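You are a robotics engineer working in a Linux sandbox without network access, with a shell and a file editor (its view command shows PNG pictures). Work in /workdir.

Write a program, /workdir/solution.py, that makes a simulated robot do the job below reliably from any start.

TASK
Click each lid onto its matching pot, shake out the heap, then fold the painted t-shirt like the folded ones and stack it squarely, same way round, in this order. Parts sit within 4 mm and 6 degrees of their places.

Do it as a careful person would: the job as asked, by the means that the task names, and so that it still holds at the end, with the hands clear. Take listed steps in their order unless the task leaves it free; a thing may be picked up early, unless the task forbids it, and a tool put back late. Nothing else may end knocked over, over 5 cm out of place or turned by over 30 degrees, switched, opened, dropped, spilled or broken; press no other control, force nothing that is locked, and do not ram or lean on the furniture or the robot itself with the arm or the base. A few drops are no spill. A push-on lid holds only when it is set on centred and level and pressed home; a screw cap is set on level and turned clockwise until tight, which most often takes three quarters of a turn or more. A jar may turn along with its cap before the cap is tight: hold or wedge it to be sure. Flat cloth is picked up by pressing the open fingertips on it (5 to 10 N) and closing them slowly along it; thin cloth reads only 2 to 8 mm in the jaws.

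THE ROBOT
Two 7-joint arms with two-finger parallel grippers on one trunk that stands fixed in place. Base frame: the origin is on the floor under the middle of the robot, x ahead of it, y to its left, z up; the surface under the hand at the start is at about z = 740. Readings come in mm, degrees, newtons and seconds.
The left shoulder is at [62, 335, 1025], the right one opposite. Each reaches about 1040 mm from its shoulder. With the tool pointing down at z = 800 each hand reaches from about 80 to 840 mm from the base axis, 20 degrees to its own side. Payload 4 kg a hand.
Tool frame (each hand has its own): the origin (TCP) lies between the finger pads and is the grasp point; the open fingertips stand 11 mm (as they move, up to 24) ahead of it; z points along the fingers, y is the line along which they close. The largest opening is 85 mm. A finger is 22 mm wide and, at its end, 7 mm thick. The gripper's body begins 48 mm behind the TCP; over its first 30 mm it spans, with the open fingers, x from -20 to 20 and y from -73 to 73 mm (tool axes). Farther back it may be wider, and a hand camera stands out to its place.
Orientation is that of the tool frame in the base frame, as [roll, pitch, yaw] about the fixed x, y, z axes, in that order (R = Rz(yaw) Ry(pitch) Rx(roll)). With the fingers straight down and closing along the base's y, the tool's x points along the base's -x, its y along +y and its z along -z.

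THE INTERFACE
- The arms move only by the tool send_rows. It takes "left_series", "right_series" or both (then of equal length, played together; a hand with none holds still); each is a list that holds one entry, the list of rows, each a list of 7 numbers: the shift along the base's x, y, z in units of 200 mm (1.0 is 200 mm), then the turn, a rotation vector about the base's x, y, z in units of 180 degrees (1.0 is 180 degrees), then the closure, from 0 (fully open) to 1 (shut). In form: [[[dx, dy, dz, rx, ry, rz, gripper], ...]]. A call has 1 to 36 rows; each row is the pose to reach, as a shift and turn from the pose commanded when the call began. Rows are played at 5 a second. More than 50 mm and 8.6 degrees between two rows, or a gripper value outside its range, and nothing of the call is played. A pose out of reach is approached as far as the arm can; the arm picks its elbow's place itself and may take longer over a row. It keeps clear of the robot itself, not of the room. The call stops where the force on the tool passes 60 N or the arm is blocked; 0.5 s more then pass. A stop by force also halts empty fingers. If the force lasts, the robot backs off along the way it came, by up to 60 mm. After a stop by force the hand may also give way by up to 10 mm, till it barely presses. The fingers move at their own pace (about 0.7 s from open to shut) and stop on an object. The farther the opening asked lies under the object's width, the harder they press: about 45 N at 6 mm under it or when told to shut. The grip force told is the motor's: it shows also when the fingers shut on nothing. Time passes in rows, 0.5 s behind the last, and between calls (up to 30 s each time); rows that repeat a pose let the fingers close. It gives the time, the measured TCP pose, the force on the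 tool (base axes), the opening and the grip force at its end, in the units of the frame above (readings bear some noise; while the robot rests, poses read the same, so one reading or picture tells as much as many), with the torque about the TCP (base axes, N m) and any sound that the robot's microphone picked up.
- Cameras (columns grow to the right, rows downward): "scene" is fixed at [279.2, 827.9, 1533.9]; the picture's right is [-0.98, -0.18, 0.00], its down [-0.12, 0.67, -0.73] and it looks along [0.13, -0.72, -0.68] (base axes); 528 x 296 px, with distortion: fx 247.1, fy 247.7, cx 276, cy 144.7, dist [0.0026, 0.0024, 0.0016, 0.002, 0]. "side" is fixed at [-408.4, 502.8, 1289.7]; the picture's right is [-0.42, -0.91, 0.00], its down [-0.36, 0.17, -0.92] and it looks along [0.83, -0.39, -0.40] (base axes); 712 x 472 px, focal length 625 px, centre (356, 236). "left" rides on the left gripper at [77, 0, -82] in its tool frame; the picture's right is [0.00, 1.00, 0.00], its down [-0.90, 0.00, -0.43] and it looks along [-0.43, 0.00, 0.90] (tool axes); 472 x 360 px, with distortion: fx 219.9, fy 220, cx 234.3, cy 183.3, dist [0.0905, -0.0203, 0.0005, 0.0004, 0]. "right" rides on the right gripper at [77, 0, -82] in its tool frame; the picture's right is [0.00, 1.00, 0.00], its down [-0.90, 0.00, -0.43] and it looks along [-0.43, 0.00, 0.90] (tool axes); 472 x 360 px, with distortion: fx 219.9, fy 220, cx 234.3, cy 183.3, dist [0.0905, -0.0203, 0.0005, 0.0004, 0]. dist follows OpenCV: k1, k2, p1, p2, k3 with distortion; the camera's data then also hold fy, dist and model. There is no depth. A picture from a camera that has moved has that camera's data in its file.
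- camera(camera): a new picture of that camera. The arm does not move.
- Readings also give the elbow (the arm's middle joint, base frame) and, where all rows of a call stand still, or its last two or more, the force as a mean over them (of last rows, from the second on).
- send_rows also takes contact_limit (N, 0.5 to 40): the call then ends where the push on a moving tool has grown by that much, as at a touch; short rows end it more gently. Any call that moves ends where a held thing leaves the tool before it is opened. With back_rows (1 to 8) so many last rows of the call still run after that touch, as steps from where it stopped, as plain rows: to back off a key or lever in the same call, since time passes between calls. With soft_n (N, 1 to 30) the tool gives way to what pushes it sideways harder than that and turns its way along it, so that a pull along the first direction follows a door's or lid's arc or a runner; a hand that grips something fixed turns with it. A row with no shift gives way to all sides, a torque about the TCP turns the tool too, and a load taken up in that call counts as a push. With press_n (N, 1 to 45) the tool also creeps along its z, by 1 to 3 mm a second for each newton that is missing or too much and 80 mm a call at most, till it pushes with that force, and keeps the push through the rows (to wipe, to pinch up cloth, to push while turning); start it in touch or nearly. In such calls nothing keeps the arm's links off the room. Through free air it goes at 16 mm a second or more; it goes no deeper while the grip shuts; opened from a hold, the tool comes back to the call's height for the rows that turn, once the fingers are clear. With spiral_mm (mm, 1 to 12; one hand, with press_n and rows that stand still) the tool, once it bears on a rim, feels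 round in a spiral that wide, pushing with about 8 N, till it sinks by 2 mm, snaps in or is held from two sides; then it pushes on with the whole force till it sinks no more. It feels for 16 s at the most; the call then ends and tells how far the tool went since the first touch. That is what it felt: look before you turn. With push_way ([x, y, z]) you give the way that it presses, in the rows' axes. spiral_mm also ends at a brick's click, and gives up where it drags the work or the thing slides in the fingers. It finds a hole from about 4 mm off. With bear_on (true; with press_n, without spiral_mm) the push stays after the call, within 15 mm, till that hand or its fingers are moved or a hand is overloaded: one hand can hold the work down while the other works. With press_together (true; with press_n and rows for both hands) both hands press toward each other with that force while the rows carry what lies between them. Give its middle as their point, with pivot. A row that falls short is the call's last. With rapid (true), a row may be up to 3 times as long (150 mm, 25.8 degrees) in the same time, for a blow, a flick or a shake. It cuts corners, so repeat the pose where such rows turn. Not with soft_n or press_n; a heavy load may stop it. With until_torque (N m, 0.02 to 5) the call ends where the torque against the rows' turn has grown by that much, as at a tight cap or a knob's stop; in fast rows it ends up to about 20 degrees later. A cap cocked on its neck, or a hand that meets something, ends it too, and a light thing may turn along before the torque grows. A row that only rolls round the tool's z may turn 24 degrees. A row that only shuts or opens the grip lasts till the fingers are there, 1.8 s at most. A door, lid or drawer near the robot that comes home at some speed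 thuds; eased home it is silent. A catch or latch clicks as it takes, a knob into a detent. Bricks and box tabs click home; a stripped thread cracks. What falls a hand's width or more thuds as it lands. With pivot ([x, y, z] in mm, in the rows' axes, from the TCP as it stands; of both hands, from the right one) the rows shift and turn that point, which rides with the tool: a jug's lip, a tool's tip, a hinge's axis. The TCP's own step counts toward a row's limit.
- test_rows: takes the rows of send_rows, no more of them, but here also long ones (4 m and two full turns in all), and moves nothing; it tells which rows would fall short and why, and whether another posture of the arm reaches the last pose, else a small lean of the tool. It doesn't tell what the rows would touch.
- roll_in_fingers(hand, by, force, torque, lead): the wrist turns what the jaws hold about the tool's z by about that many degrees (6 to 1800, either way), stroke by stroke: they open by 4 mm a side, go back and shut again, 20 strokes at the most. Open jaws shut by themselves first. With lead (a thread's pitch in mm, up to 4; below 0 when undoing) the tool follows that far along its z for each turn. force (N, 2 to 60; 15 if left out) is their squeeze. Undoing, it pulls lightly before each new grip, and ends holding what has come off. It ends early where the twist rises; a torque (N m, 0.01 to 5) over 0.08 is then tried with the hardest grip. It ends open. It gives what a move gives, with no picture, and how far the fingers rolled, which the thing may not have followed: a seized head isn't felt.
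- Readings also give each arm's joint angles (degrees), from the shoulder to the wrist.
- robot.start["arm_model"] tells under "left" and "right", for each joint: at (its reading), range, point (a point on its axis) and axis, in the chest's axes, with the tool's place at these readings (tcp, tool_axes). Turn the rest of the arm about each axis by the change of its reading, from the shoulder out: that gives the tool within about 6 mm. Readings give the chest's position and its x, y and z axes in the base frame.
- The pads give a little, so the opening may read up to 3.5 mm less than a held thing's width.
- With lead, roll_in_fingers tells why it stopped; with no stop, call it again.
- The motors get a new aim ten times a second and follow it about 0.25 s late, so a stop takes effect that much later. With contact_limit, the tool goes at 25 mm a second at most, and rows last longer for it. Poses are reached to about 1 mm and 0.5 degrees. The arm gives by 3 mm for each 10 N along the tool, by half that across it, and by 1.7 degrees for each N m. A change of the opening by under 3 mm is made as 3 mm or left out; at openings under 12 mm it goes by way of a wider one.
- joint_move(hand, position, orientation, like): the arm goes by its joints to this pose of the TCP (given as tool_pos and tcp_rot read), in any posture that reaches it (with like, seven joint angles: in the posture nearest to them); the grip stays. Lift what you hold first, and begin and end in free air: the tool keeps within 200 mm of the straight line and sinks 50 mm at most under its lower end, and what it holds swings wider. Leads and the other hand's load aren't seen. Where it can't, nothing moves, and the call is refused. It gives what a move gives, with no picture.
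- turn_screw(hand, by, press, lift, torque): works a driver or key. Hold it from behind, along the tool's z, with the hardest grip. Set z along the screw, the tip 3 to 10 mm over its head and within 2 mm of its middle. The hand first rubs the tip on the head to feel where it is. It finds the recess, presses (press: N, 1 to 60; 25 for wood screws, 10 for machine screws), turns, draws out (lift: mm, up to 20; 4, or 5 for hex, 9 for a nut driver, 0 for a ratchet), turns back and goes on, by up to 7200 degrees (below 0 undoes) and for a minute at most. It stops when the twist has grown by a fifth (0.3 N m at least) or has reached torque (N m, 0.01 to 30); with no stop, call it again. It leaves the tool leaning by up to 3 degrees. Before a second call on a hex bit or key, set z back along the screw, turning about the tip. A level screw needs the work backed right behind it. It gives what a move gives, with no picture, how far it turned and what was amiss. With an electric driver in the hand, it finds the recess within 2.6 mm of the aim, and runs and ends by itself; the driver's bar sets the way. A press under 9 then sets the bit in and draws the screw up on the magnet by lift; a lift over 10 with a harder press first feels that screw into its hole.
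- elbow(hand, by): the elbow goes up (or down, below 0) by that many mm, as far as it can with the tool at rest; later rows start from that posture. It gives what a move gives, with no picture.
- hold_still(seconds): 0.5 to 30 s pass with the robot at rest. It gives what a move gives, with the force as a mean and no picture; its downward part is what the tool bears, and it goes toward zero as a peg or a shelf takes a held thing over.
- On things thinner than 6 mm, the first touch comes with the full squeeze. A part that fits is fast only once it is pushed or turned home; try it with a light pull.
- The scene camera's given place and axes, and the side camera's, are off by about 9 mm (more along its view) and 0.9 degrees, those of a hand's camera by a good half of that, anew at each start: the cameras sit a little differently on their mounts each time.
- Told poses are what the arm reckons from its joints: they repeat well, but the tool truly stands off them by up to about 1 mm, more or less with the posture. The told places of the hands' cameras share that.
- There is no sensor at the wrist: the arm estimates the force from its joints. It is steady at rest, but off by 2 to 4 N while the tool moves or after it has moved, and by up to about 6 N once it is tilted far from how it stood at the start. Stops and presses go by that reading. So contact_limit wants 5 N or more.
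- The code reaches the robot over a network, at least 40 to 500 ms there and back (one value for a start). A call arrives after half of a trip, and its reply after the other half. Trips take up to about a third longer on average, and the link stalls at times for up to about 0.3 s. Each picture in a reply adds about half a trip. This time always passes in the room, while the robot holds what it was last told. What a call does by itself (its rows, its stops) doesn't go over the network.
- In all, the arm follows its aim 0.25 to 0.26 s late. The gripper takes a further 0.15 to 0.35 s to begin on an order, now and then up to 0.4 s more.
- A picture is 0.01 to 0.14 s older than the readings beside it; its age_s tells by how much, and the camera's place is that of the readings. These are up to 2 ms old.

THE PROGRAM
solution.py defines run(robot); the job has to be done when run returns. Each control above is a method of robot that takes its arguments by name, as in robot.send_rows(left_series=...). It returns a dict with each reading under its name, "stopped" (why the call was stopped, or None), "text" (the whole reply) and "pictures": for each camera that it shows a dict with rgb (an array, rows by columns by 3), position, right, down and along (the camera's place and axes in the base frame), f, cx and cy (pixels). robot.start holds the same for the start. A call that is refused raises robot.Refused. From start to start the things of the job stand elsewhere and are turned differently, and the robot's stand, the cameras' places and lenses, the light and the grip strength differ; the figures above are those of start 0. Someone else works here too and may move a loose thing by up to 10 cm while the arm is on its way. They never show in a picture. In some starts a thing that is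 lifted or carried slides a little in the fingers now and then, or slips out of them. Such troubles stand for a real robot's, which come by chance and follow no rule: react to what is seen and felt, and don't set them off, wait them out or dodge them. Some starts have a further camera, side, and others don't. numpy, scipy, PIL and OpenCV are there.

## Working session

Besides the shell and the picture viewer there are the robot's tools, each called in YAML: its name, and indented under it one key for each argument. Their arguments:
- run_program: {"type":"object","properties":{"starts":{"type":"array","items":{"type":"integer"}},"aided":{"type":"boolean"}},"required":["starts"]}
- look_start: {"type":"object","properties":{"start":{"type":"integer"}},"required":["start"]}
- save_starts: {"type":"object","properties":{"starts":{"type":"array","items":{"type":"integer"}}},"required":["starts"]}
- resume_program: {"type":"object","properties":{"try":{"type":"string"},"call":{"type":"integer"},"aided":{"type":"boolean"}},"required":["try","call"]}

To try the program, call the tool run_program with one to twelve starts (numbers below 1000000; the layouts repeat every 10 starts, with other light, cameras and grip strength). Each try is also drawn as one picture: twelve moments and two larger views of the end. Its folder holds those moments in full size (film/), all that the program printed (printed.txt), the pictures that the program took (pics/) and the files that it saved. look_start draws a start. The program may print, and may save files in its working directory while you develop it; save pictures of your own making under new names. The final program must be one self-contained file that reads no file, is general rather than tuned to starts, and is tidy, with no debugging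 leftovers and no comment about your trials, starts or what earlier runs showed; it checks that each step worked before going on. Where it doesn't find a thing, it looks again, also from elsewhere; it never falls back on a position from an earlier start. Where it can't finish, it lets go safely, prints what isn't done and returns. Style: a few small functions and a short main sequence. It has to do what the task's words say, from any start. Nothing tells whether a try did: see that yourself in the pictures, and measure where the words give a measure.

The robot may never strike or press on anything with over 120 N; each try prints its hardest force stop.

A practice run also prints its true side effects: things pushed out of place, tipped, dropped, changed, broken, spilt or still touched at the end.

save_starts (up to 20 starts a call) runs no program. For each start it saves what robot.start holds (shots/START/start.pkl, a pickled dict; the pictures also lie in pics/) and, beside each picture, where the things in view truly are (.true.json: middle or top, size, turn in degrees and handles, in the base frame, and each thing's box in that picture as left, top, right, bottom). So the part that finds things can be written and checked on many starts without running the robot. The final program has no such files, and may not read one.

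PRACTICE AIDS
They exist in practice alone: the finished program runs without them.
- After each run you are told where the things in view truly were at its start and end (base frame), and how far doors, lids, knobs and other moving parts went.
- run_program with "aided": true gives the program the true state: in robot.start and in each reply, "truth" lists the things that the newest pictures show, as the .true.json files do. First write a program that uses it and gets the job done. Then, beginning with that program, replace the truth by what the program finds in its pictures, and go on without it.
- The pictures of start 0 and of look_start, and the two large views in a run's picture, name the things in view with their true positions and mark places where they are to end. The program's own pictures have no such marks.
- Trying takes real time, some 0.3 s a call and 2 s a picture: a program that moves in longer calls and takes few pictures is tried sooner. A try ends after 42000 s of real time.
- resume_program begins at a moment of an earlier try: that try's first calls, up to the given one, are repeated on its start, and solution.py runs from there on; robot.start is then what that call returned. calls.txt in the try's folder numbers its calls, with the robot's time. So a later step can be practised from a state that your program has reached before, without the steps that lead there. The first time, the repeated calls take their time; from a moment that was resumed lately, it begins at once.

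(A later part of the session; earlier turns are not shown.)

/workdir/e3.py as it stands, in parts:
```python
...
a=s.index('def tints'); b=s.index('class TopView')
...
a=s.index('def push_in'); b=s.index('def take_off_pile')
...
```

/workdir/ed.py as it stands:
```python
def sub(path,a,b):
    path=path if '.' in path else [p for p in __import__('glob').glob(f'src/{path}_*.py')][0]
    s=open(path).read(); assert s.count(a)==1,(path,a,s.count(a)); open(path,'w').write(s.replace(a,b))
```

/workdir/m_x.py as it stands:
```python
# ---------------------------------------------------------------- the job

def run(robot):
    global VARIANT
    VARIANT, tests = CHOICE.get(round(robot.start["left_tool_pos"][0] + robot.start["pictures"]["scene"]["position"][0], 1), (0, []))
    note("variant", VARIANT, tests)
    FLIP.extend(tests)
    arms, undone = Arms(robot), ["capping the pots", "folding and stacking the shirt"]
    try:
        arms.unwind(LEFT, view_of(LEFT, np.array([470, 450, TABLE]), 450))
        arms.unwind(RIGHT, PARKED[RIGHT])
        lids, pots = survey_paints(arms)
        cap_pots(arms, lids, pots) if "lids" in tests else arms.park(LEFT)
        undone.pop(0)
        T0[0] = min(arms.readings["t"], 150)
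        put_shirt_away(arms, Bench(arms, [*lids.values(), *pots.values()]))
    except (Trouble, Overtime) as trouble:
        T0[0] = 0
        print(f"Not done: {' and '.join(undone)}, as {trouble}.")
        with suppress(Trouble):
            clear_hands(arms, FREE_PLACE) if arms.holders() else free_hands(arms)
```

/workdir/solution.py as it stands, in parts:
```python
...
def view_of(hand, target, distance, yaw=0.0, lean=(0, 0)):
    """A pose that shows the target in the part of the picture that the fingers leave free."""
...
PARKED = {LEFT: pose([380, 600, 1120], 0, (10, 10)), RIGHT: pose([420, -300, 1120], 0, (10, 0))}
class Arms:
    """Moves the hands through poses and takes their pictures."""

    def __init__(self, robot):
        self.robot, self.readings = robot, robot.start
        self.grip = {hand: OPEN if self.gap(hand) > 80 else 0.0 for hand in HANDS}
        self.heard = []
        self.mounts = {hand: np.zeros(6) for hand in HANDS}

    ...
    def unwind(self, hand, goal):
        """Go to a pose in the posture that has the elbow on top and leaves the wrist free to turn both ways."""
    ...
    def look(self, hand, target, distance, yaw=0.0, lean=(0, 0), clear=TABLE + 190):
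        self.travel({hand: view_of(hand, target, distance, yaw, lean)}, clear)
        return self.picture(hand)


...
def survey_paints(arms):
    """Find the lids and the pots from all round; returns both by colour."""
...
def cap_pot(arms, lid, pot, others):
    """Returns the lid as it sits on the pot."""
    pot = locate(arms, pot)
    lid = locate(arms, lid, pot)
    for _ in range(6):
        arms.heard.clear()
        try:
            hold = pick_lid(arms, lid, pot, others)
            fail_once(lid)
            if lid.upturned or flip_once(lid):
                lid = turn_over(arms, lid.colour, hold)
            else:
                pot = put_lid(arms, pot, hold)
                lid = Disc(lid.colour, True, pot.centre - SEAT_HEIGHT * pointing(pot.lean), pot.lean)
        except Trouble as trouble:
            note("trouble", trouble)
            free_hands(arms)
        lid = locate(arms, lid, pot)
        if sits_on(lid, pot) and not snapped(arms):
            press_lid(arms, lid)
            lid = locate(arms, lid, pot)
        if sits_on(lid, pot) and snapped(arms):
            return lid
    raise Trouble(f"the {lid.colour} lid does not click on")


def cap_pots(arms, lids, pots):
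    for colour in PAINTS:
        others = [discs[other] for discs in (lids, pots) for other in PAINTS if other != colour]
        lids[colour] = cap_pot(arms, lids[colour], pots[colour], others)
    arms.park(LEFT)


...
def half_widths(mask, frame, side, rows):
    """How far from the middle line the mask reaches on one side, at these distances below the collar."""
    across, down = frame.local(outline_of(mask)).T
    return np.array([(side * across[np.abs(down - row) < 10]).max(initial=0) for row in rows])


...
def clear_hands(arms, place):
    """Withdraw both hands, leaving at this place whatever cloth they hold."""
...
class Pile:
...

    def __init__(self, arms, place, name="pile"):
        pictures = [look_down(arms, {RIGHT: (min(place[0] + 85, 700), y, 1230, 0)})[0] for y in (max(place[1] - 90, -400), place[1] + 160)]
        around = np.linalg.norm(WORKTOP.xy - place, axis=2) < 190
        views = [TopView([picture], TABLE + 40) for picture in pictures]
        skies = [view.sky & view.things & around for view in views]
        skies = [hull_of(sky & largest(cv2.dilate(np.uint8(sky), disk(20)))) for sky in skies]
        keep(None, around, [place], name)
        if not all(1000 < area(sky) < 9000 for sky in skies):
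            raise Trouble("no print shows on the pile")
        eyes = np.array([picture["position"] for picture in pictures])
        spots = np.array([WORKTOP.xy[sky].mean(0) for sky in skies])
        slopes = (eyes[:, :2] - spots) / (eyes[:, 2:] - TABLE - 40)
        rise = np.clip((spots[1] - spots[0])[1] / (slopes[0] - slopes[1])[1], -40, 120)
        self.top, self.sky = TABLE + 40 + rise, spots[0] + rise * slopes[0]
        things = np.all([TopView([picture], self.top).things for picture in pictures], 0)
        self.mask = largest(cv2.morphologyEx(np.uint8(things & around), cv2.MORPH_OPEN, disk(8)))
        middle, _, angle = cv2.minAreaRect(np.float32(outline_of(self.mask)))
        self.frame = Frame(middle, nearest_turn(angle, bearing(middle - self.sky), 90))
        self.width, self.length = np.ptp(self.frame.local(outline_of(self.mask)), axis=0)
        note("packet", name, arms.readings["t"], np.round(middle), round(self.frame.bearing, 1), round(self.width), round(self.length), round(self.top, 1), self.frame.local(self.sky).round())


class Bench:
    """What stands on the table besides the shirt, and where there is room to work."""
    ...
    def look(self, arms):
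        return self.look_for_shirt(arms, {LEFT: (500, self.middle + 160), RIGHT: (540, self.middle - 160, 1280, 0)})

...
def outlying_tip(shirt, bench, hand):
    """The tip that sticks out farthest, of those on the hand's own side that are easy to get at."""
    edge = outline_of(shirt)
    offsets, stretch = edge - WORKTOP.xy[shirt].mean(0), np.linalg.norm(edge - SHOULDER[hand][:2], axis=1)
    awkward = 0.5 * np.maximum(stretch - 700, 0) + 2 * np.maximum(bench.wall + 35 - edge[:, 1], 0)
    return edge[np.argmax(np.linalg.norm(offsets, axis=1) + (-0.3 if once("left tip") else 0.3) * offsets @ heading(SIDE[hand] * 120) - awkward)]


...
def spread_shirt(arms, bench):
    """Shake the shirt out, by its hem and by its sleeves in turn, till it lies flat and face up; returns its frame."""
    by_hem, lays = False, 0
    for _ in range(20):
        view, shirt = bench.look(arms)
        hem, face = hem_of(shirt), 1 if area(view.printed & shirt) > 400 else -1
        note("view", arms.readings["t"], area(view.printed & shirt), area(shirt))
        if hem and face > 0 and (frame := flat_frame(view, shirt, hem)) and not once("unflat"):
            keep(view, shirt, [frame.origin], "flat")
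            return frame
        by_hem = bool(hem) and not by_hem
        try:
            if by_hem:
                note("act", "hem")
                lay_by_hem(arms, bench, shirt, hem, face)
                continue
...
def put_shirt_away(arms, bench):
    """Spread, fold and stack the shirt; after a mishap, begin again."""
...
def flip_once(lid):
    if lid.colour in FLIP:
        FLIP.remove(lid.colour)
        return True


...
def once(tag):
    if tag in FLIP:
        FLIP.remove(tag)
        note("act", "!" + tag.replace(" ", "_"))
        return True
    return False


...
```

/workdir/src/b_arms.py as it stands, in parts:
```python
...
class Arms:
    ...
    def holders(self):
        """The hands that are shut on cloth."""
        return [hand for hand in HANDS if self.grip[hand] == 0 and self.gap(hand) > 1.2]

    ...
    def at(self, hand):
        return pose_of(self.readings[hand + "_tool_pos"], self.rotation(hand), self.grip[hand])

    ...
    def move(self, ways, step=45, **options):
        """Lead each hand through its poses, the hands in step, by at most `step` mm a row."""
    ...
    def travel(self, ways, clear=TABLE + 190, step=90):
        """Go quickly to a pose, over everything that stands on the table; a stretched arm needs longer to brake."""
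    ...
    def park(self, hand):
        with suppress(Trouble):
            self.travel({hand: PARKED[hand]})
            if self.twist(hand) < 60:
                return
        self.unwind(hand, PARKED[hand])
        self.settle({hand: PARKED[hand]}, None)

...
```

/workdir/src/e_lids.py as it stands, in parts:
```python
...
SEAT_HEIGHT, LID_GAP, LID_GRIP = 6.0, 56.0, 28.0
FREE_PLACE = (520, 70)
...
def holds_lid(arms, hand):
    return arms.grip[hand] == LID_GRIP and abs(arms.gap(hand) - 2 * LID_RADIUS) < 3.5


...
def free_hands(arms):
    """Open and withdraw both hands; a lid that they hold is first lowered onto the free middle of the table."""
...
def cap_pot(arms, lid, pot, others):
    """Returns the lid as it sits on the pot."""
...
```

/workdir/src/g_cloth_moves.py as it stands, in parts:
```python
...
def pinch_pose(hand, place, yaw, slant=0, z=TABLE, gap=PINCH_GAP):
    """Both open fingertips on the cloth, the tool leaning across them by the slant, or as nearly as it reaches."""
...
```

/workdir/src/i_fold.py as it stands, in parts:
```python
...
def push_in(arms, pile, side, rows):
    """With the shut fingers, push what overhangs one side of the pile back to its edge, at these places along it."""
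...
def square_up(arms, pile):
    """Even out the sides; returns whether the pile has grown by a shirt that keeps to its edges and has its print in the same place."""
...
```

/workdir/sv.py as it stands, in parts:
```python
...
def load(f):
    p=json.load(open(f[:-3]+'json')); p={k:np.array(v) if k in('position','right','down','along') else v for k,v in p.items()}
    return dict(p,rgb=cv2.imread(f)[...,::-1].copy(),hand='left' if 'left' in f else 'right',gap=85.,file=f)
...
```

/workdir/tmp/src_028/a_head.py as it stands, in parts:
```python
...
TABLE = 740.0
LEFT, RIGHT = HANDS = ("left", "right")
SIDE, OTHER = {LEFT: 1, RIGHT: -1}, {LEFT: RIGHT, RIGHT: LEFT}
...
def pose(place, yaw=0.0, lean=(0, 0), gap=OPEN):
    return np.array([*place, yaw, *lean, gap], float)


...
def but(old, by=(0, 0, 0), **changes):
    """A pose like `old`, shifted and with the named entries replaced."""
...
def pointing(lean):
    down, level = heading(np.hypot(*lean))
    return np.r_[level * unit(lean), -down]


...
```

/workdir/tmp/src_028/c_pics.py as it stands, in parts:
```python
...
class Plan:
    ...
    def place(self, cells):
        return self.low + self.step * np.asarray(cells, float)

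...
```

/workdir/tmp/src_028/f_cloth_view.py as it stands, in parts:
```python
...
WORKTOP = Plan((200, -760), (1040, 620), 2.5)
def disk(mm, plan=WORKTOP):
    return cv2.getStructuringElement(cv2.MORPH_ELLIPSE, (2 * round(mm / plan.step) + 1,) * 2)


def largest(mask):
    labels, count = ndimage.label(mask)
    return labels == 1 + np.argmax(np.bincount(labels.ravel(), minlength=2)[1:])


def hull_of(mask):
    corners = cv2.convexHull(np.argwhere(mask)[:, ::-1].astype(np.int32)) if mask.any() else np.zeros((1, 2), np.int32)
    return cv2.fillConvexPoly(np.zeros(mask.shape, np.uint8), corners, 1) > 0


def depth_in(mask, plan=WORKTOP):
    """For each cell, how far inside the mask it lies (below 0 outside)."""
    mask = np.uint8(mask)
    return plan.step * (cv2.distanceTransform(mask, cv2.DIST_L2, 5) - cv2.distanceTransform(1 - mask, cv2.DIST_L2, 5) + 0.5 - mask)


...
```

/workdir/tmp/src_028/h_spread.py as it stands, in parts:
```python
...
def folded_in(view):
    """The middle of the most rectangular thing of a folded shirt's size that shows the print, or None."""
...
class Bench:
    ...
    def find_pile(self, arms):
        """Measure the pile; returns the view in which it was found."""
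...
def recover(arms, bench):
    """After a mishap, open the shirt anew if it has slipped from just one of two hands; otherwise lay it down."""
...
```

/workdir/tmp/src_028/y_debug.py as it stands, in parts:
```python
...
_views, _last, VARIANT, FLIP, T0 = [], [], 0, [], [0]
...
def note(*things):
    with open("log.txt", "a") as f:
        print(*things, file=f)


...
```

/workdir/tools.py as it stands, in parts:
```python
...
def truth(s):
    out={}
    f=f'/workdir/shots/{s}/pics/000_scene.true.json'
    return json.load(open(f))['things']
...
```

View /workdir/tmp/a.png

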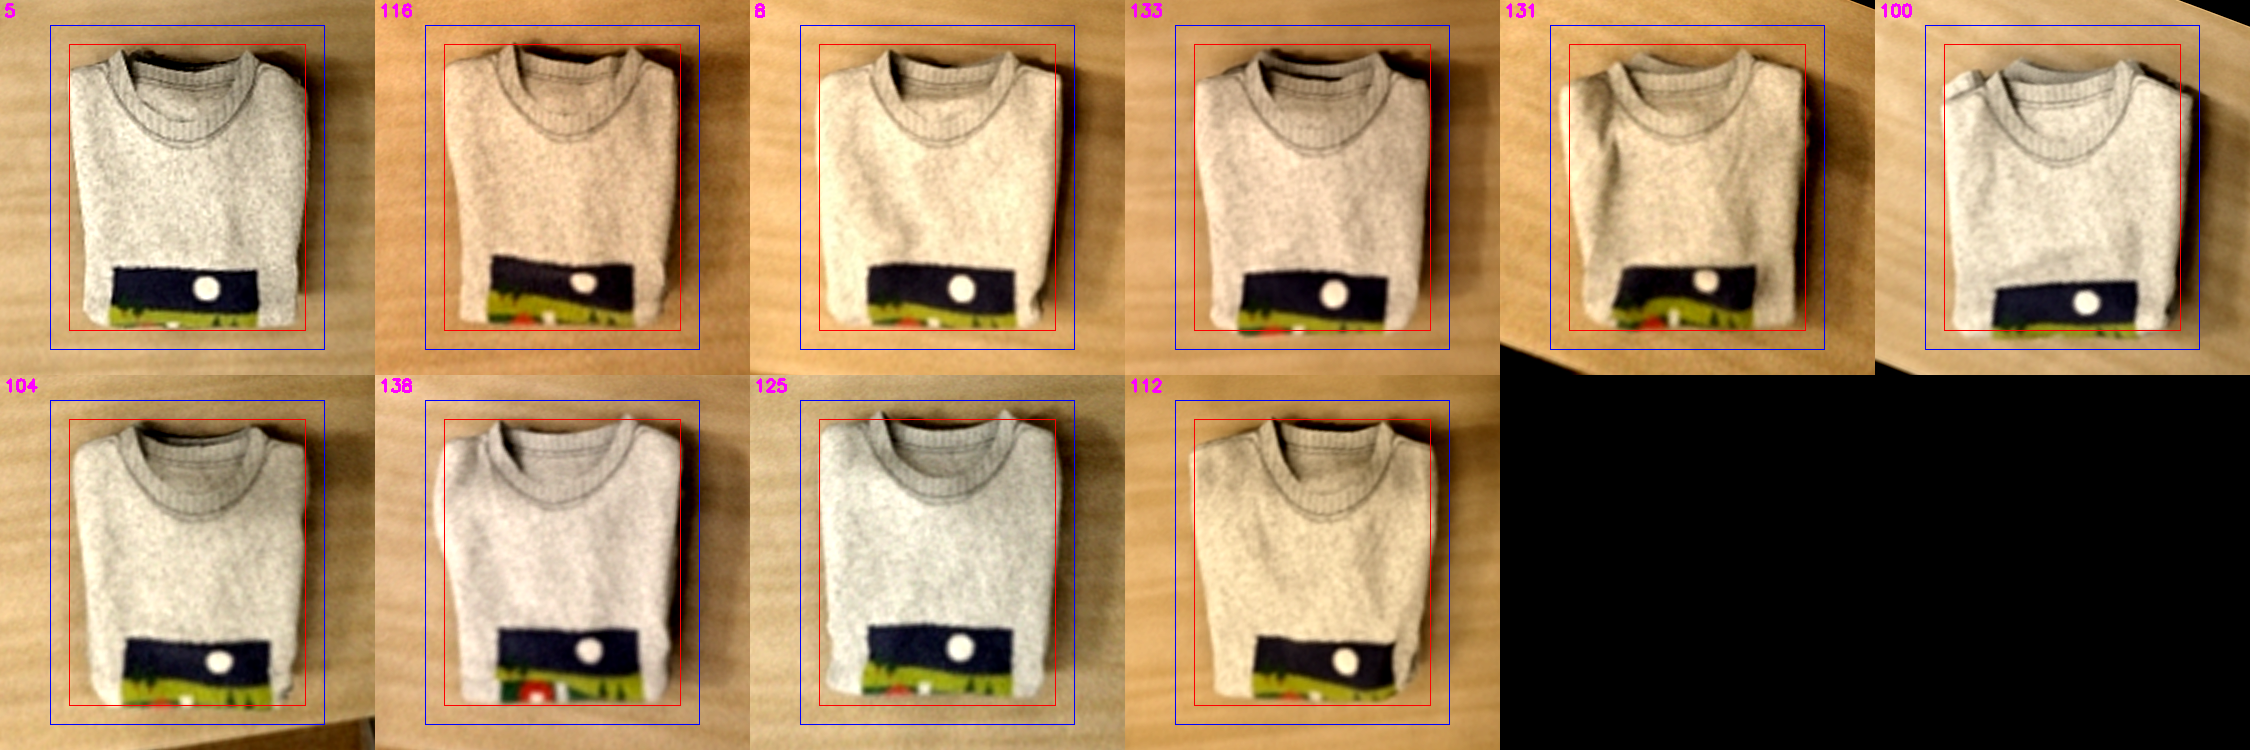

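```bash
cd /workdir && tail -1 runs/028_start5/truth.txt; cat > ts.py <<'EOF'
import sys,re,glob,numpy as np
for d in sorted(glob.glob(f'runs/{sys.argv[1]}_start*')):
    L=open(d+'/log.txt').read(); T=[(float(l.split()[0]),eval(l.split(' ',1)[1])) for l in open(d+'/truth.txt')]
    print(d,re.search('variant.*',L)[0])
    for m in re.finditer(r'packet (pile|final) ([\d.]+) \[\s*([-\d.]+)\s+([-\d.]+)\s*\] ([-\d.]+) (\d+) (\d+)',L):
        if m[1]=='pile': c=np.array([float(m[3]),float(m[4])]); b=float(m[5]); continue
        t,x=min(T,key=lambda a:abs(a[0]-float(m[2]))); up=np.array([np.cos(np.radians(b)),np.sin(np.radians(b))]); A=np.array([[-up[1],up[0]],-up])
        print('   size',x['size'],'yaw',round((x['yaw']-b+45)%90-45,1),'centre',(A@(x['centre'][:2]-c)).round(),'seen',m[6],m[7],round(float(m[5])-b,1),'hem',[(A@(p[:2]-c)).round().tolist() for p in x['own_corners'][:2]])
EOF
python ts.py 028; cat tc.py
```

```text
618.7 {'name': 'painted t-shirt', 'centre': [466.0, -362.0, 796.0], 'corners': [[364.0, -436.0, 802.0], [547.0, -461.0, 789.0], [578.0, -276.0, 809.0], [380.0, -270.0, 796.0]], 'top_z': 821.0, 'own_corners': [[565.0, -335.0, 795.0], [539.0, -401.0, 802.0], [485.0, -414.0, 805.0], [506.0, -370.0, 790.0]], 'lies_open': 0.26, 'neck': [569.0, -363.0, 784.0]}
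runs/028_start100 variant 1 ['halve right']
# true corners of the stacked shirt in the true pile frame
import json,sys,glob,re,numpy as np
for d in sorted(glob.glob(f'runs/{sys.argv[1]}_start*')):
    s=d.split('start')[1]
    try:
        T=[(float(l.split(' ',1)[0]),eval(l.split(' ',1)[1])) for l in open(d+'/truth.txt')]
    except Exception as e: continue
    things=[x for f in glob.glob(f'shots/{s}/pics/*.true.json') for x in json.load(open(f))['things']]
    L=open(d+'/log.txt').read().splitlines()
    for i,l in enumerate(L):
        if l.startswith('packet final'):
            t=float(l.split()[2]); th=[x for tt,x in T if t-1<=tt<t+3]
            if not th: continue
            th=th[0]
            P=[x for x in L[:i] if x.startswith('packet pile')][-1]
            m=re.search(r'\[\s*([-\d.]+)\s+([-\d.]+)\s*\] ([-\d.]+)',P); b=np.radians(float(m[3]))
            pile=[x for x in things if 'folded' in x['name'] or 'pile' in x['name']]
            c=np.array(max(pile,key=lambda x:x['centre'][2])['centre'][:2]) if pile else np.array([float(m[1]),float(m[2])])
            up=np.array([np.cos(b),np.sin(b)]); ac=np.array([-up[1],up[0]])
            loc=lambda p:((np.array(p)[...,:2]-c)@np.array([ac,up]).T).round().astype(int).tolist()
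            C=sorted(loc(th['corners']),key=lambda p:(p[1]>0,p[0]))
            F=eval(re.search(r'(\[\[.*\]\])',[x for x in L[:i] if x.startswith('fold')][-1])[1]); W=np.array(F[1])-np.array(F[0])
            print(s,L[0][:9],'strip+',W[:2].mean(),W[8:10].mean(),W[-2:].mean(),'seen pile at',loc([float(m[1]),float(m[2])]),'corners',C,'w fold',C[1][0]-C[0][0],'w top',C[3][0]-C[2][0],'centre',loc(th['centre']),'neck',loc(th['neck']),'own',loc(th['own_corners']),'top',th['top_z'],th['lies_open'])Traceback (most recent call last):
  File "/workdir/ts.py", line 8, in <module>
    print('   size',x['size'],'yaw',round((x['yaw']-b+45)%90-45,1),'centre',(A@(x['centre'][:2]-c)).round(),'seen',m[6],m[7],round(float(m[5])-b,1),'hem',[(A@(p[:2]-c)).round().tolist() for p in x['own_corners'][:2]])
                    ~^^^^^^^^
KeyError: 'size'
```

```bash
cd /workdir && python tc.py 028 | sed 's/seen pile at/pile/; s/own.*top /top /' | cut -c1-230; grep -B8 -A12 "no print" runs/028_start5/log.txt | grep -v '^elbow' | cut -c1-200; python - <<'EOF'
import pickle,numpy as np,cv2
V=pickle.load(open('/workdir/runs/028_start5/views.pkl','rb'))
print([v['name'] for v in V])
k=[v for v in V if v['name']=='pile']
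cv2.imwrite('/workdir/tmp/a.png',np.hstack([np.vstack([p['rgb'] for p in v['pics']]) for v in k])[...,::-1])
EOF
```

```text
100 variant 1 strip+ 3.5 3.0 11.5 pile [1, -1] corners [[-80, -113], [86, -106], [-102, 78], [110, 88]] w fold 166 w top 212 centre [-1, -17] neck [5, 87] top 814.0 0.28
100 variant 1 strip+ 3.5 3.0 11.5 pile [1, -1] corners [[-83, -115], [79, -115], [-104, 76], [104, 82]] w fold 162 w top 208 centre [-2, -20] neck [5, 84] top 814.0 0.28
104 variant 2 strip+ -4.5 1.5 3.5 pile [1, 0] corners [[-78, -113], [74, -101], [-92, 92], [81, 96]] w fold 152 w top 173 centre [-5, -11] neck [-5, 91] top 824.0 0.26
104 variant 2 strip+ -4.5 1.5 3.5 pile [1, 0] corners [[-78, -113], [74, -101], [-91, 93], [82, 96]] w fold 152 w top 173 centre [-4, -11] neck [-4, 92] top 825.0 0.25
112 variant 2 strip+ 12.5 4.0 7.5 pile [2, 0] corners [[-76, -100], [84, -104], [-112, 85], [97, 89]] w fold 160 w top 209 centre [-2, -4] neck [-10, 103] top 823.0 0.27
112 variant 2 strip+ 12.5 4.0 7.5 pile [2, 0] corners [[-76, -100], [84, -104], [-93, 93], [94, 88]] w fold 160 w top 187 centre [-2, -4] neck [-10, 104] top 824.0 0.27
116 variant 2 strip+ 5.0 5.0 11.5 pile [0, 0] corners [[-80, -106], [83, -104], [-94, 92], [99, 94]] w fold 163 w top 193 centre [-2, -5] neck [-9, 99] top 821.0 0.27
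116 variant 2 strip+ 5.0 5.0 11.5 pile [0, 0] corners [[-80, -106], [83, -104], [-88, 93], [96, 95]] w fold 163 w top 184 centre [-2, -5] neck [-8, 100] top 822.0 0.27
125 variant 1 strip+ 3.5 5.5 10.0 pile [0, 0] corners [[-79, -107], [89, -93], [-95, 99], [88, 105]] w fold 168 w top 183 centre [-4, -3] neck [-6, 105] top 823.0 0.27
125 variant 1 strip+ 3.5 5.5 10.0 pile [0, 0] corners [[-79, -107], [89, -93], [-91, 101], [89, 105]] w fold 168 w top 180 centre [-4, -3] neck [-5, 105] top 823.0 0.27
131 variant 3 strip+ -4.0 1.5 10.0 pile [1, 0] corners [[-85, -104], [82, -102], [-107, 75], [115, 78]] w fold 167 w top 222 centre [0, -11] neck [20, 94] top 824.0 0.28
131 variant 3 strip+ -4.0 1.5 10.0 pile [1, 0] corners [[-85, -104], [83, -101], [-98, 80], [109, 80]] w fold 168 w top 207 centre [0, -11] neck [19, 95] top 827.0 0.27
131 variant 3 strip+ -5.0 -2.0 7.0 pile [1, -1] corners [[-85, -108], [83, -104], [-91, 93], [101, 80]] w fold 168 w top 192 centre [2, -12] neck [9, 90] top 828.0 0.27
131 variant 3 strip+ -5.0 -2.0 7.0 pile [1, -1] corners [[-85, -108], [83, -104], [-90, 93], [93, 81]] w fold 168 w top 183 centre [1, -12] neck [8, 91] top 828.0 0.26
133 variant 0 strip+ 11.0 9.0 13.5 pile [1, 0] corners [[-85, -109], [85, -107], [-89, 89], [99, 78]] w fold 170 w top 188 centre [0, -15] neck [-1, 83] top 826.0 0.26
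133 variant 0 strip+ 11.0 9.0 13.5 pile [1, 0] corners [[-85, -109], [85, -107], [-89, 89], [90, 86]] w fold 170 w top 179 centre [0, -15] neck [-2, 83] top 826.0 0.26
133 variant 0 strip+ 6.5 -1.5 0.5 pile [0, 0] corners [[-76, -109], [84, -114], [-90, 86], [95, 86]] w fold 160 w top 185 centre [0, -16] neck [-2, 85] top 822.0 0.26
133 variant 0 strip+ 6.5 -1.5 0.5 pile [0, 0] corners [[-76, -109], [84, -114], [-90, 86], [93, 86]] w fold 160 w top 183 centre [0, -16] neck [-3, 86] top 822.0 0.26
138 variant 3 strip+ -2.5 -4.0 5.5 pile [1, 0] corners [[-77, -108], [82, -107], [-93, 96], [98, 96]] w fold 159 w top 191 centre [2, -6] neck [2, 104] top 816.0 0.28
139 variant 1 strip+ -7.5 -4.0 7.0 pile [-2, 0] corners [[-78, -100], [63, -117], [-105, 85], [109, 77]] w fold 141 w top 214 centre [0, -10] neck [4, 94] top 819.0 0.27
139 variant 1 strip+ -7.5 -4.0 7.0 pile [-2, 0] corners [[-78, -101], [64, -118], [-102, 84], [101, 75]] w fold 142 w top 203 centre [-1, -11] neck [3, 94] top 819.0 0.27
5 variant 3 strip+ 3.0 2.5 5.0 pile [2, 1] corners [[-83, -106], [83, -103], [-98, 79], [93, 95]] w fold 166 w top 191 centre [-2, -10] neck [5, 94] top 820.0 0.26
5 variant 3 strip+ 3.0 2.5 5.0 pile [2, 1] corners [[-83, -106], [83, -103], [-94, 78], [93, 95]] w fold 166 w top 187 centre [-2, -10] neck [5, 93] top 821.0 0.26
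8 variant 3 strip+ 13.5 5.5 18.5 pile [1, -2] corners [[-82, -105], [88, -102], [-99, 89], [103, 84]] w fold 170 w top 202 centre [3, -9] neck [-5, 94] top 815.0 0.28
8 variant 3 strip+ 13.5 5.5 18.5 pile [1, -2] corners [[-82, -105], [88, -102], [-96, 88], [99, 84]] w fold 170 w top 195 centre [3, -9] neck [-5, 95] top 817.0 0.28
pinch 519.8 ('left', [366.0, 113.0, 765.0, -1.0, 20.0, -0.0, 36.0], [0.1, -18.0, 3.5], 3.0, [0.4, 3.1, 8.2]) ('right', [728.0, 104.0, 765.0, 16.0, 19.0, 5.0, 36.0], [5.4, -15.3, 3.4], 3.7, [-2.1, -1.8
fold 531.9 [[-3, -2, -2, -2, 3, 3, -2, -2, -1, -1, -4, -3, -3, -3, 0, 0, 0, 0], [1, 0, 0, 4, 4, 3, 3, 2, 2, 1, 1, 3, 2, 4, 4, 5, 5, 5]] 1 442
TROUBLE no print shows on the pile
packet pile 558.5 [ 477. -359.] -4.4 176 215 779.8 [-1. 78.]
pinch 570.1 ('left', [547.0, 92.0, 753.0, 89.0, -0.0, -24.0, 85.0], [42.5, 3.2, 16.2], 7.8, [-3.1, 1.3, 8.7]) ('right', [545.0, -46.0, 750.0, -91.0, -0.0, -0.0, 85.0], [43.2, 1.2, 17.2], 7.0, [-2.3, -
carried [7.8, 7.0] [[278.9, 235.0, 1371.0], [283.0, -114.1, 1309.0]]
carried [7.8, 7.0] [[313.1, 86.1, 1257.2], [367.2, -301.0, 1311.0]]
carried [7.8, 7.0] [[219.0, 21.0, 1260.9], [291.0, -261.2, 1369.8]]
unwound left 594.2 [-49.8, 4.4, -11.8, 90.2, 3.0, 71.3, 37.6]
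['pile', '', '', '', 'flat', 'fold1', 'fold2', 'pile', 'pile', 'final', 'final']
```

View /workdir/tmp/a.png

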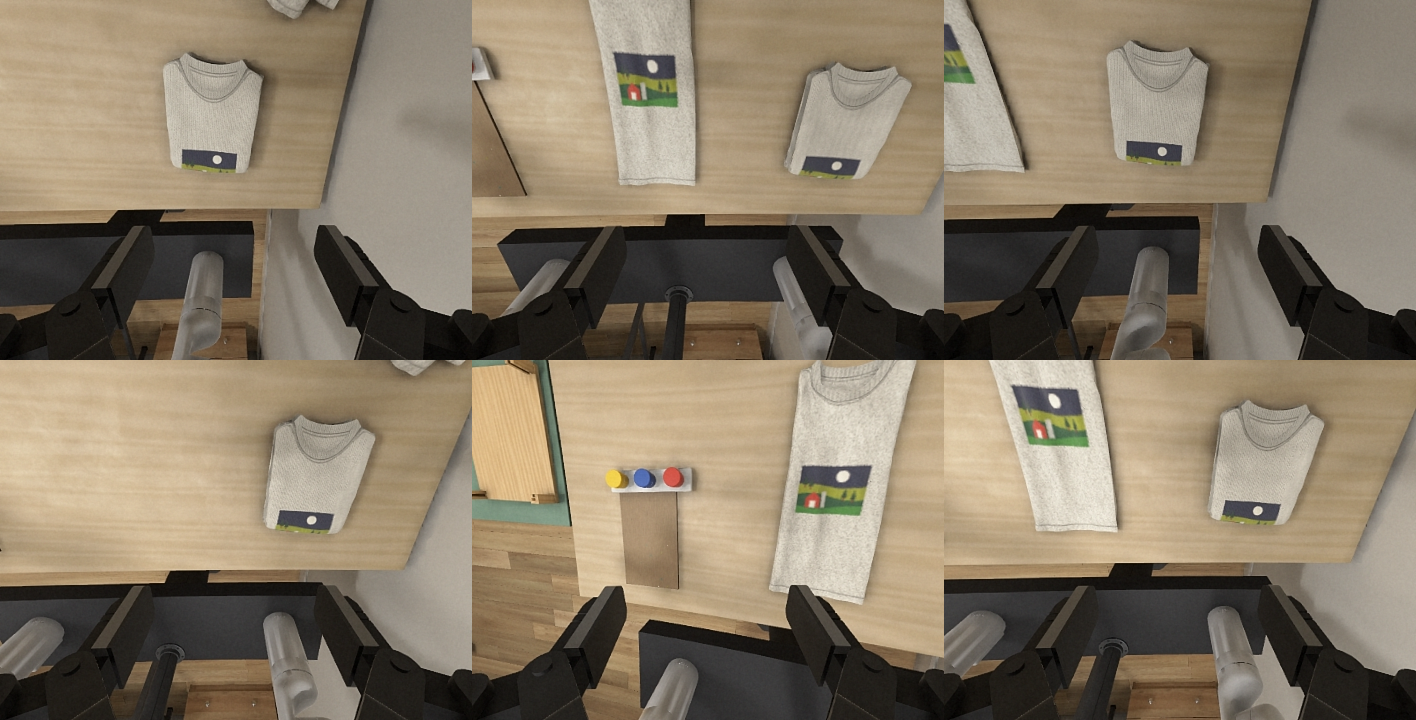

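```bash
cd /workdir && python - <<'EOF'
from ed import sub
sub('h','''def folded_in(view):
    """The middle of the most rectangular thing of a folded shirt's size that shows the print, or None."""
    labels, count = ndimage.label(cv2.morphologyEx(np.uint8(view.things), cv2.MORPH_OPEN, disk(25)))''','''def folded_in(view, region):
    """The middle of the region's most rectangular thing of a folded shirt's size that shows the print, or None."""
    labels, count = ndimage.label(opened(view.things & region, 25))''')
sub('h','''    def find_pile(self, arms):
        """Measure the pile; returns the view in which it was found."""''','''    def find_pile(self, arms, region=True):
        """Find and measure the pile; returns the view in which it was found."""''')
sub('h','folded_in(view))','folded_in(view, region))')
sub('h','largest(cv2.morphologyEx(np.uint8(things & around), cv2.MORPH_OPEN, disk(8)))','largest(opened(things & around, 8))')
sub('h','largest(cv2.morphologyEx(np.uint8(view.things & ~taken), cv2.MORPH_OPEN, disk(8)))','largest(opened(view.things & ~taken, 8))')
sub('h','largest(cv2.dilate(np.uint8(sky), disk(20)))','largest(grown(sky, 20))')
sub('f','''def disk(mm, plan=WORKTOP):
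    return cv2.getStructuringElement(cv2.MORPH_ELLIPSE, (2 * round(mm / plan.step) + 1,) * 2)
''','''def disk(mm):
    return cv2.getStructuringElement(cv2.MORPH_ELLIPSE, (2 * round(mm / WORKTOP.step) + 1,) * 2)


def grown(mask, mm):
    return (cv2.dilate if mm > 0 else cv2.erode)(np.uint8(mask), disk(abs(mm))) > 0


def opened(mask, mm):
    """The mask without its parts that are thinner than a disk of this radius; below 0, without such gaps."""
    return grown(grown(mask, -mm), mm)
''')
sub('f','''def depth_in(mask, plan=WORKTOP):''','''def depth_in(mask):''')
sub('f','''    mask = np.uint8(mask)
    return plan.step * (cv2.distanceTransform(mask, cv2.DIST_L2, 5) - cv2.distanceTransform(1 - mask, cv2.DIST_L2, 5) + 0.5 - mask)''','''    inside, outside = (cv2.distanceTransform(np.uint8(part), cv2.DIST_L2, 5) for part in (mask, ~mask))
    return WORKTOP.step * (inside - outside + 0.5 - mask)''')
sub('f','''        self.sky = cv2.morphologyEx(np.uint8((warmth < -0.33) & (brightness < -0.25)), cv2.MORPH_OPEN, disk(3)) > 0
        surely = cv2.dilate(cv2.morphologyEx(np.uint8(warmth < -0.165), cv2.MORPH_OPEN, disk(3)), disk(8)) > 0
        pale = (warmth < -0.12) & surely | self.printed | (green < -0.15)
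        self.table = hull_of(largest(cv2.morphologyEx(np.uint8((count > 0) & ~pale), cv2.MORPH_OPEN, disk(10))))
        pale = cv2.morphologyEx(np.uint8(pale) & cv2.erode(np.uint8(self.table), disk(12)), cv2.MORPH_CLOSE, disk(3))
        self.things = cv2.morphologyEx(np.uint8(ndimage.binary_fill_holes(pale)), cv2.MORPH_OPEN, disk(5)) > 0
''','''        self.sky = opened((warmth < -0.33) & (brightness < -0.25), 3)
        pale = (warmth < -0.12) & grown(opened(warmth < -0.165, 3), 8) | self.printed | (green < -0.15)
        self.table = hull_of(largest(opened((count > 0) & ~pale, 10)))
        self.things = opened(ndimage.binary_fill_holes(opened(pale & grown(self.table, -12), -3)), 5)
''')
sub('i','(6, 0) if VARIANT & 1 else (7, 5)','(7, 3)')
sub('i','line = pile.length + 17','line = pile.length + 24')
sub('i','-pile.length / 2 - 16','-pile.length / 2 - 21')
sub('i','''    z, stop = (pile.top + 6, 7) if VARIANT & 2 else (pile.top - 6, 13)
    strokes = [pinch_pose(RIGHT, pile.frame.place((side * (pile.width / 2 + clear), row)), pile.frame.bearing, z=z, gap=0)
               for row in rows for clear in (55, stop, stop, 55)]
''','''    places = pile.frame.place([(side * (pile.width / 2 + clear), row) for row in rows for clear in (55, 7, 7, 55)])
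    strokes = [pinch_pose(RIGHT, place, pile.frame.bearing, z=pile.top + 6, gap=0) for place in places]
    if any(stroke is None or stroke[1] < bench.wall + 70 for stroke in strokes):
        return
''')
sub('i','def push_in(arms, pile, side, rows):\n    """With the shut fingers, push what overhangs one side of the pile back to its edge, at these places along it."""\n','def push_in(arms, bench, side, rows):\n    """With the shut fingers, push what overhangs one side of the pile at these rows back to its edge, if there is room."""\n    pile = bench.pile\n')
sub('i','push_in(arms, pile, side, over)','push_in(arms, bench, side, over)')
sub('i','def square_up(arms, pile):','def square_up(arms, bench):')
sub('i','''    half, rows = np.array([pile.width, pile.length]) / 2, np.arange(-90, 91, 30)
    for allowed in (5, 12, np.inf):''','''    pile, rows = bench.pile, np.arange(-90, 91, 30)
    half = np.array([pile.width, pile.length]) / 2
    for allowed in (7, 11, np.inf):''')
sub('i','square_up(arms, bench.pile)','square_up(arms, bench)')
sub('i','bench.find_pile(arms)','bench.find_pile(arms, ~strip)')
sub('e','''def free_hands(arms):
    """Open and withdraw both hands; a lid that they hold is first lowered onto the free middle of the table."""
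    for hand in (RIGHT, LEFT):
        if holds_lid(arms, hand) and not holds_lid(arms, OTHER[hand]):
            arms.travel({hand: pose([*FREE_PLACE, TABLE + 55], arms.at(hand)[3], gap=LID_GRIP)})
            arms.move({hand: but(arms.at(hand), z=TABLE + 15)}, step=10, contact_limit=6)
        opened = but(arms.at(hand), gap=max(LID_GAP, arms.grip[hand]))
        arms.move({hand: [opened, opened, but(opened, by=-50 * pointing(opened[4:6]))]}, step=25)
        arms.park(hand)
''','''def free_hands(arms):
    """Open and withdraw both hands; a lid that they hold is first lowered onto the free middle of the table."""
    for hand in (RIGHT, LEFT):
        with suppress(Trouble):
            if holds_lid(arms, hand) and not holds_lid(arms, OTHER[hand]):
                arms.travel({hand: pose([*FREE_PLACE, TABLE + 55], arms.at(hand)[3], gap=LID_GRIP)}, *LOW_AND_SLOW)
                arms.move({hand: but(arms.at(hand), z=TABLE + 15)}, step=10, contact_limit=6)
            empty = but(arms.at(hand), gap=max(LID_GAP, arms.grip[hand]))
            arms.move({hand: [empty, empty, but(empty, by=-50 * pointing(empty[4:6]))]}, step=25)
            arms.park(hand)
''')
sub('e','''FREE_PLACE = (520, 70)
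''','''FREE_PLACE, LOW_AND_SLOW = (520, 70), (TABLE + 92, 25)
''')
sub('e','*((TABLE + 92, 25) if holds_lid','*(LOW_AND_SLOW if holds_lid')
sub('e','''            note("trouble", trouble)
''','''            print(f"Trying again, as {trouble}.")
''')
sub('e','''        lids[colour] = cap_pot(arms, lids[colour], pots[colour], others)
''','''        lids[colour] = cap_pot(arms, lids[colour], pots[colour], others)
        print(f"The {colour} lid has clicked on.")
''')
sub('h','''        except Trouble:
            by_hem, lays = False, 0
            recover(arms, bench)''','''        except Trouble as trouble:
            by_hem, lays = False, 0
            recover(arms, bench, trouble)''')
sub('h','''def recover(arms, bench):''','''def recover(arms, bench, trouble):''')
sub('h','''    if len(holders := arms.holders()) == 1''','''    print(f"Trying again, as {trouble}.")
    if len(holders := arms.holders()) == 1''')
sub('i','''        except Trouble:
            recover(arms, bench)''','''        except Trouble as trouble:
            recover(arms, bench, trouble)''')
EOF
sed -i 's/470, 450, TABLE/510, 450, TABLE/' m_x.py; ./mk.sh m_x.py; sed -n '/^def square_up/,$p' src/i_fold.py; cat dry_lids.py
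```

```text
1516 solution.py
def square_up(arms, bench):
    """Even out the sides; returns whether the pile has grown by a shirt that keeps to its edges and has its print in the same place."""
    arms.park(LEFT)
    pile, rows = bench.pile, np.arange(-90, 91, 30)
    half = np.array([pile.width, pile.length]) / 2
    for allowed in (7, 11, np.inf):
        stack = Pile(arms, pile.frame.origin, "final")
        snap(arms)
        edge = pile.frame.local(outline_of(stack.mask))
        beyond, off = (np.abs(edge) - half).max(), pile.frame.local(stack.sky) - pile.frame.local(pile.sky)
        note("square?", (np.abs(edge).max(0) - half).round(), off.round(), round(stack.top - pile.top), [(half_widths(stack.mask, pile.frame, side, rows) - half[0]).round().tolist() for side in (-1, 1)])
        overhangs = {side: over for side in (-1, 1) if len(over := rows[half_widths(stack.mask, pile.frame, side, rows) > half[0] + allowed])}
        if not overhangs or beyond > 42:
            break
        for side, over in overhangs.items():
            push_in(arms, bench, side, over)
    return beyond < 19 and np.abs(off).max() < 20 and 8 < stack.top - pile.top < 45 and not once("redo")


def take_off_pile(arms, bench):
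    """Pinch the shirt by its right shoulder where it lies on the pile, and open it again on the table."""
    arms.park(LEFT)
    pinch(arms, {RIGHT: pinch_pose(RIGHT, bench.pile.frame.place((-50, -55)), 0, z=bench.pile.top + 35)}, wait=24)
    open_from(arms, bench, RIGHT)


def fold_sides(arms, bench, frame):
    """Fold the flat shirt into a strip as wide as the pile; returns the strip's frame and mask."""
    arms.park(LEFT)
    for sides in ([-1], [-1, 1]):
        tuck_side(arms, frame, sides[-1], bench.pile)
        frame, strip = along_folds(arms, bench, frame, sides)
    return frame, strip


def put_shirt_away(arms, bench):
    """Spread, fold and stack the shirt; after a mishap, begin again."""
    for attempt in range(6):
        try:
            if attempt and not bench.shows_shirt(arms):
                take_off_pile(arms, bench)
            frame, strip = fold_sides(arms, bench, spread_shirt(arms, bench))
            bench.find_pile(arms, ~strip)
            halve_onto_pile(arms, frame, strip, bench.pile)
            if square_up(arms, bench):
                return
        except Trouble as trouble:
            recover(arms, bench, trouble)
    raise Trouble("the shirt does not come to lie squarely on the pile")

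import sys, importlib.util, pickle, numpy as np, itertools
from fake import Fake
sp=importlib.util.spec_from_file_location('s','solution.py'); m=importlib.util.module_from_spec(sp); sp.loader.exec_module(m)
spot,fit=m.spot_disc,m.fit_discs
for n in sys.argv[1:]:
    D=pickle.load(open(f'runs/007_start{n}/survey.pkl','rb')); pics=[dict(d[1],hand=d[0],gap=85) for d in D]
    lids={c:spot(pics,c,True) for c in m.PAINTS}; pots={c:spot(pics,c,False,lids[c]) for c in m.PAINTS}; fit(pics,[*lids.values()],[*pots.values()],True)
    print('== start',n,[d.centre.round().tolist() for d in (*lids.values(),*pots.values())])
    m.spot_disc=lambda p,c,l,o=None:(lids if l else pots)[c]
    m.fit_discs=lambda *a,**k:{h:np.zeros(6) for h in m.HANDS}; m.looks_hollow=lambda *a:False
    m.still_there=lambda *a:True; m.sits_on=lambda l,p:l.centre[2]>770; cyc=itertools.cycle([0,0,0,0,1,1,1,1]); m.snapped=lambda a:next(cyc)
    m.note=lambda *a: print(f.n,*a) if a[0] in ('TROUBLE',) or a[:2]==('grasp','right') else None; m.snap=lambda a:None
    m.FLIP[:]=[list(m.PAINTS)[int(n)%3]]
    f=Fake(int(n)); m.Arms.gap=lambda s,h:37.5 if hasattr(s,'mounts') else 85
    arms=m.Arms(f); arms.unwind(m.LEFT,m.PARKED[m.LEFT]); arms.unwind(m.RIGHT,m.PARKED[m.RIGHT]); m.cap_pots(arms,dict(lids),pots); print('t',f.r['t'])
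```

```bash
cd /workdir && python - <<'EOF'
from ed import sub
sub('i','''        overhangs = {side: over for side in (-1, 1) if len(over := rows[half_widths(stack.mask, pile.frame, side, rows) > half[0] + allowed])}
        if not overhangs or beyond > 42:
            break
        for side, over in overhangs.items():
            push_in(arms, bench, side, over)
    return beyond < 19 and np.abs(off).max() < 20 and''','''        overhangs = {side: half_widths(stack.mask, pile.frame, side, rows) > half[0] + allowed for side in (-1, 1)}
        if not np.any([*overhangs.values()]) or beyond > 42:
            break
        for side, overhanging in overhangs.items():
            with suppress(Trouble):
                push_in(arms, bench, side, rows[overhanging])
    print(f"The shirt lies up to {beyond:.0f} mm beyond the pile's edges, its print {np.hypot(*off):.0f} mm from the one below.")
    return beyond < 19 and all(np.abs(off) < (20, 25)) and''')
sub('i','''    if any(stroke is None or''','''    if not strokes or any(stroke is None or''')
sub('i','''    places = pile.frame.place([(side * (pile.width / 2 + clear), row) for row in rows for clear in (55, 7, 7, 55)])''','''    places = [pile.frame.place((side * (pile.width / 2 + clear), row)) for row in rows for clear in (55, 7, 7, 55)]''')
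sub('b',''' {missed} {goals}")''','''")''')
EOF
cat > m_final.py <<'EOF'
# ---------------------------------------------------------------- the job

def run(robot):
    arms, undone = Arms(robot), ["capping the pots", "shaking out, folding and stacking the shirt"]
    try:
        arms.unwind(LEFT, view_of(LEFT, np.array([*SEARCH_PLACES[0], TABLE]), 450))
        arms.unwind(RIGHT, PARKED[RIGHT])
        lids, pots = survey_paints(arms)
        cap_pots(arms, lids, pots)
        undone.pop(0)
        put_shirt_away(arms, Bench(arms, [*lids.values(), *pots.values()]))
    except Trouble as trouble:
        print(f"Not done: {'; '.join(undone)}, as {trouble}.")
        with suppress(Trouble):
            clear_hands(arms, FREE_PLACE) if arms.holders() else free_hands(arms)
EOF
python - <<'EOF'
from ed import sub
sub('e','''    for target in ((510, 450), (750, 450), (470, 150), (750, 100)):
        yield arms.look(LEFT, np.array([*target, TABLE]), 450)''','''    return (arms.look(LEFT, np.array([*place, TABLE]), 450) for place in SEARCH_PLACES)''')
sub('e','''AROUND = ''','''SEARCH_PLACES = ((510, 450), (750, 450), (470, 150), (750, 100))
AROUND = ''')
EOF
cat > mkfinal.py <<'EOF'
import glob,re
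s='\n\n\n'.join(open(f).read().strip('\n') for f in sorted(glob.glob('src/[a-x]_*.py'))+['m_final.py'])+'\n'
s=re.sub(r'(?m)^ +(note|keep|snap|slip_once|fail_once)\(.*\n','',s)
for a,b in ((' or flip_once(lid)',''),(' and not once("redo")',''),(' and not once("unflat")',''),('(-0.3 if once("left tip") else 0.3)','0.3'),(', name="pile"',''),(', "final")',')')):
    assert s.count(a)==1,a; s=s.replace(a,b)
assert not re.search(r'\b(note|keep|snap|once|VARIANT)\(|VARIANT|_once',s)
open('solution.py','w').write(s); print(len(s.splitlines()),'lines; longest',sorted(map(len,s.splitlines()))[-12:])
import ast
t=ast.parse(s); names=[n.id for n in ast.walk(t) if isinstance(n,ast.Name)]+[n.attr for n in ast.walk(t) if isinstance(n,ast.Attribute)]
print('unused',[n.name for n in ast.walk(t) if isinstance(n,(ast.FunctionDef,ast.ClassDef)) and n.name not in names and n.name not in('run','__init__')],[n for n in set(names) if n.isupper() and names.count(n)==1 and 'cv2.'+n not in s])
for f in ast.walk(t):
    if isinstance(f,ast.FunctionDef):
        ld={n.id for n in ast.walk(f) if isinstance(n,ast.Name) and isinstance(n.ctx,ast.Load)}; st={n.id for n in ast.walk(f) if isinstance(n,ast.Name) and isinstance(n.ctx,ast.Store)}|{a.arg for a in f.args.args}
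        if st-ld-{'_','self'}: print('unused in',f.name,st-ld-{'_','self'})
EOF
python mkfinal.py; awk 'length>132{print FILENAME": "FNR": "$0}' solution.py
```

```text
1373 lines; longest [134, 135, 135, 135, 136, 138, 139, 140, 141, 145, 147, 167]
unused [] ['CUFF_BOTTOM', 'UNDERARM']
unused in largest {'count'}
unused in take_far_tip {'view'}
solution.py: 334: LEVELS = ((0.12, 0.17, np.inf), (0.06, 0.10, 0.17), (0.02, 0.045, 0.10))  # a patch's colour at its edge, and its range in the middle
solution.py: 529:         room = min(np.linalg.norm(lid.centre[:2] + side * across - other.centre[:2]) for side in (-45, 45) for other in [pot, *others])
solution.py: 555:         pictures = [arms.look(LEFT, place, 220, yaw, lean, TABLE + 160) for yaw, lean in ((-60, (-12, -20)), (0, (-25, 0)), (60, (-12, 20)))]
solution.py: 844: HAND_CORNERS = np.array([[x, side * y, z] for x, y, z in ((100, 45, -85), (0, 62, -40), (0, 48, -250), (-48, 0, -250)) for side in (-1, 1)])
solution.py: 862:         return (0.5 * abs(nearest_turn(goal[3] - yaw, 0, period)) + np.hypot(*goal[4:6] - lean) + 0.02 * abs(goal[3] - 15 * SIDE[hand])
solution.py: 879:     return [but(start, gap=gap, by=(start[6] - gap) / 2 * aside - (tip_ahead(gap) - tip_ahead(start[6])) * pointing(start[4:6])) for gap in gaps]
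solution.py: 887:         arms.travel({RIGHT: but(goals[RIGHT], y=-150, z=TABLE + 250)})  # turning the hand swings the elbow: do it away from the wall
solution.py: 905:     arms.move({hand: rows + [but(rows[-1], by=(*over, 0)), but(rows[-1], by=(*over, 70))] for hand, rows in opening.items()}, step=[12] * 5 + [45])
solution.py: 980:         pictures = [look_down(arms, {RIGHT: (min(place[0] + 85, 700), y, 1230, 0)})[0] for y in (max(place[1] - 90, -400), place[1] + 160)]
solution.py: 1151:     """The hands' pinches at these corners, leaning apart where one is behind the other; None if the arms would cross or fall short."""
solution.py: 1154:     goals = {hand: easy_pinch(hand, corner, yaw, bench.wall, 360, (0, -apart * SIDE[hand])) for hand, corner in zip(HANDS, (left, right))}
solution.py: 1266:     if np.abs(offsets - shift - slope * FOLD_ROWS).max() > 22 or abs(bottom - top - HEM[1]) > 30 or area(view.printed & shirt) < 1200:
solution.py: 1278:     pinch(arms, {hand: pinch_pose(hand, grip, frame.bearing + 90 * SIDE[hand], -24 * (hand == LEFT), gap=OPEN) for hand, grip in grips.items()}, frame.up, (9, 10, 10))
solution.py: 1309:     """Even out the sides; returns whether the pile has grown by a shirt that keeps to its edges and has its print in the same place."""
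```

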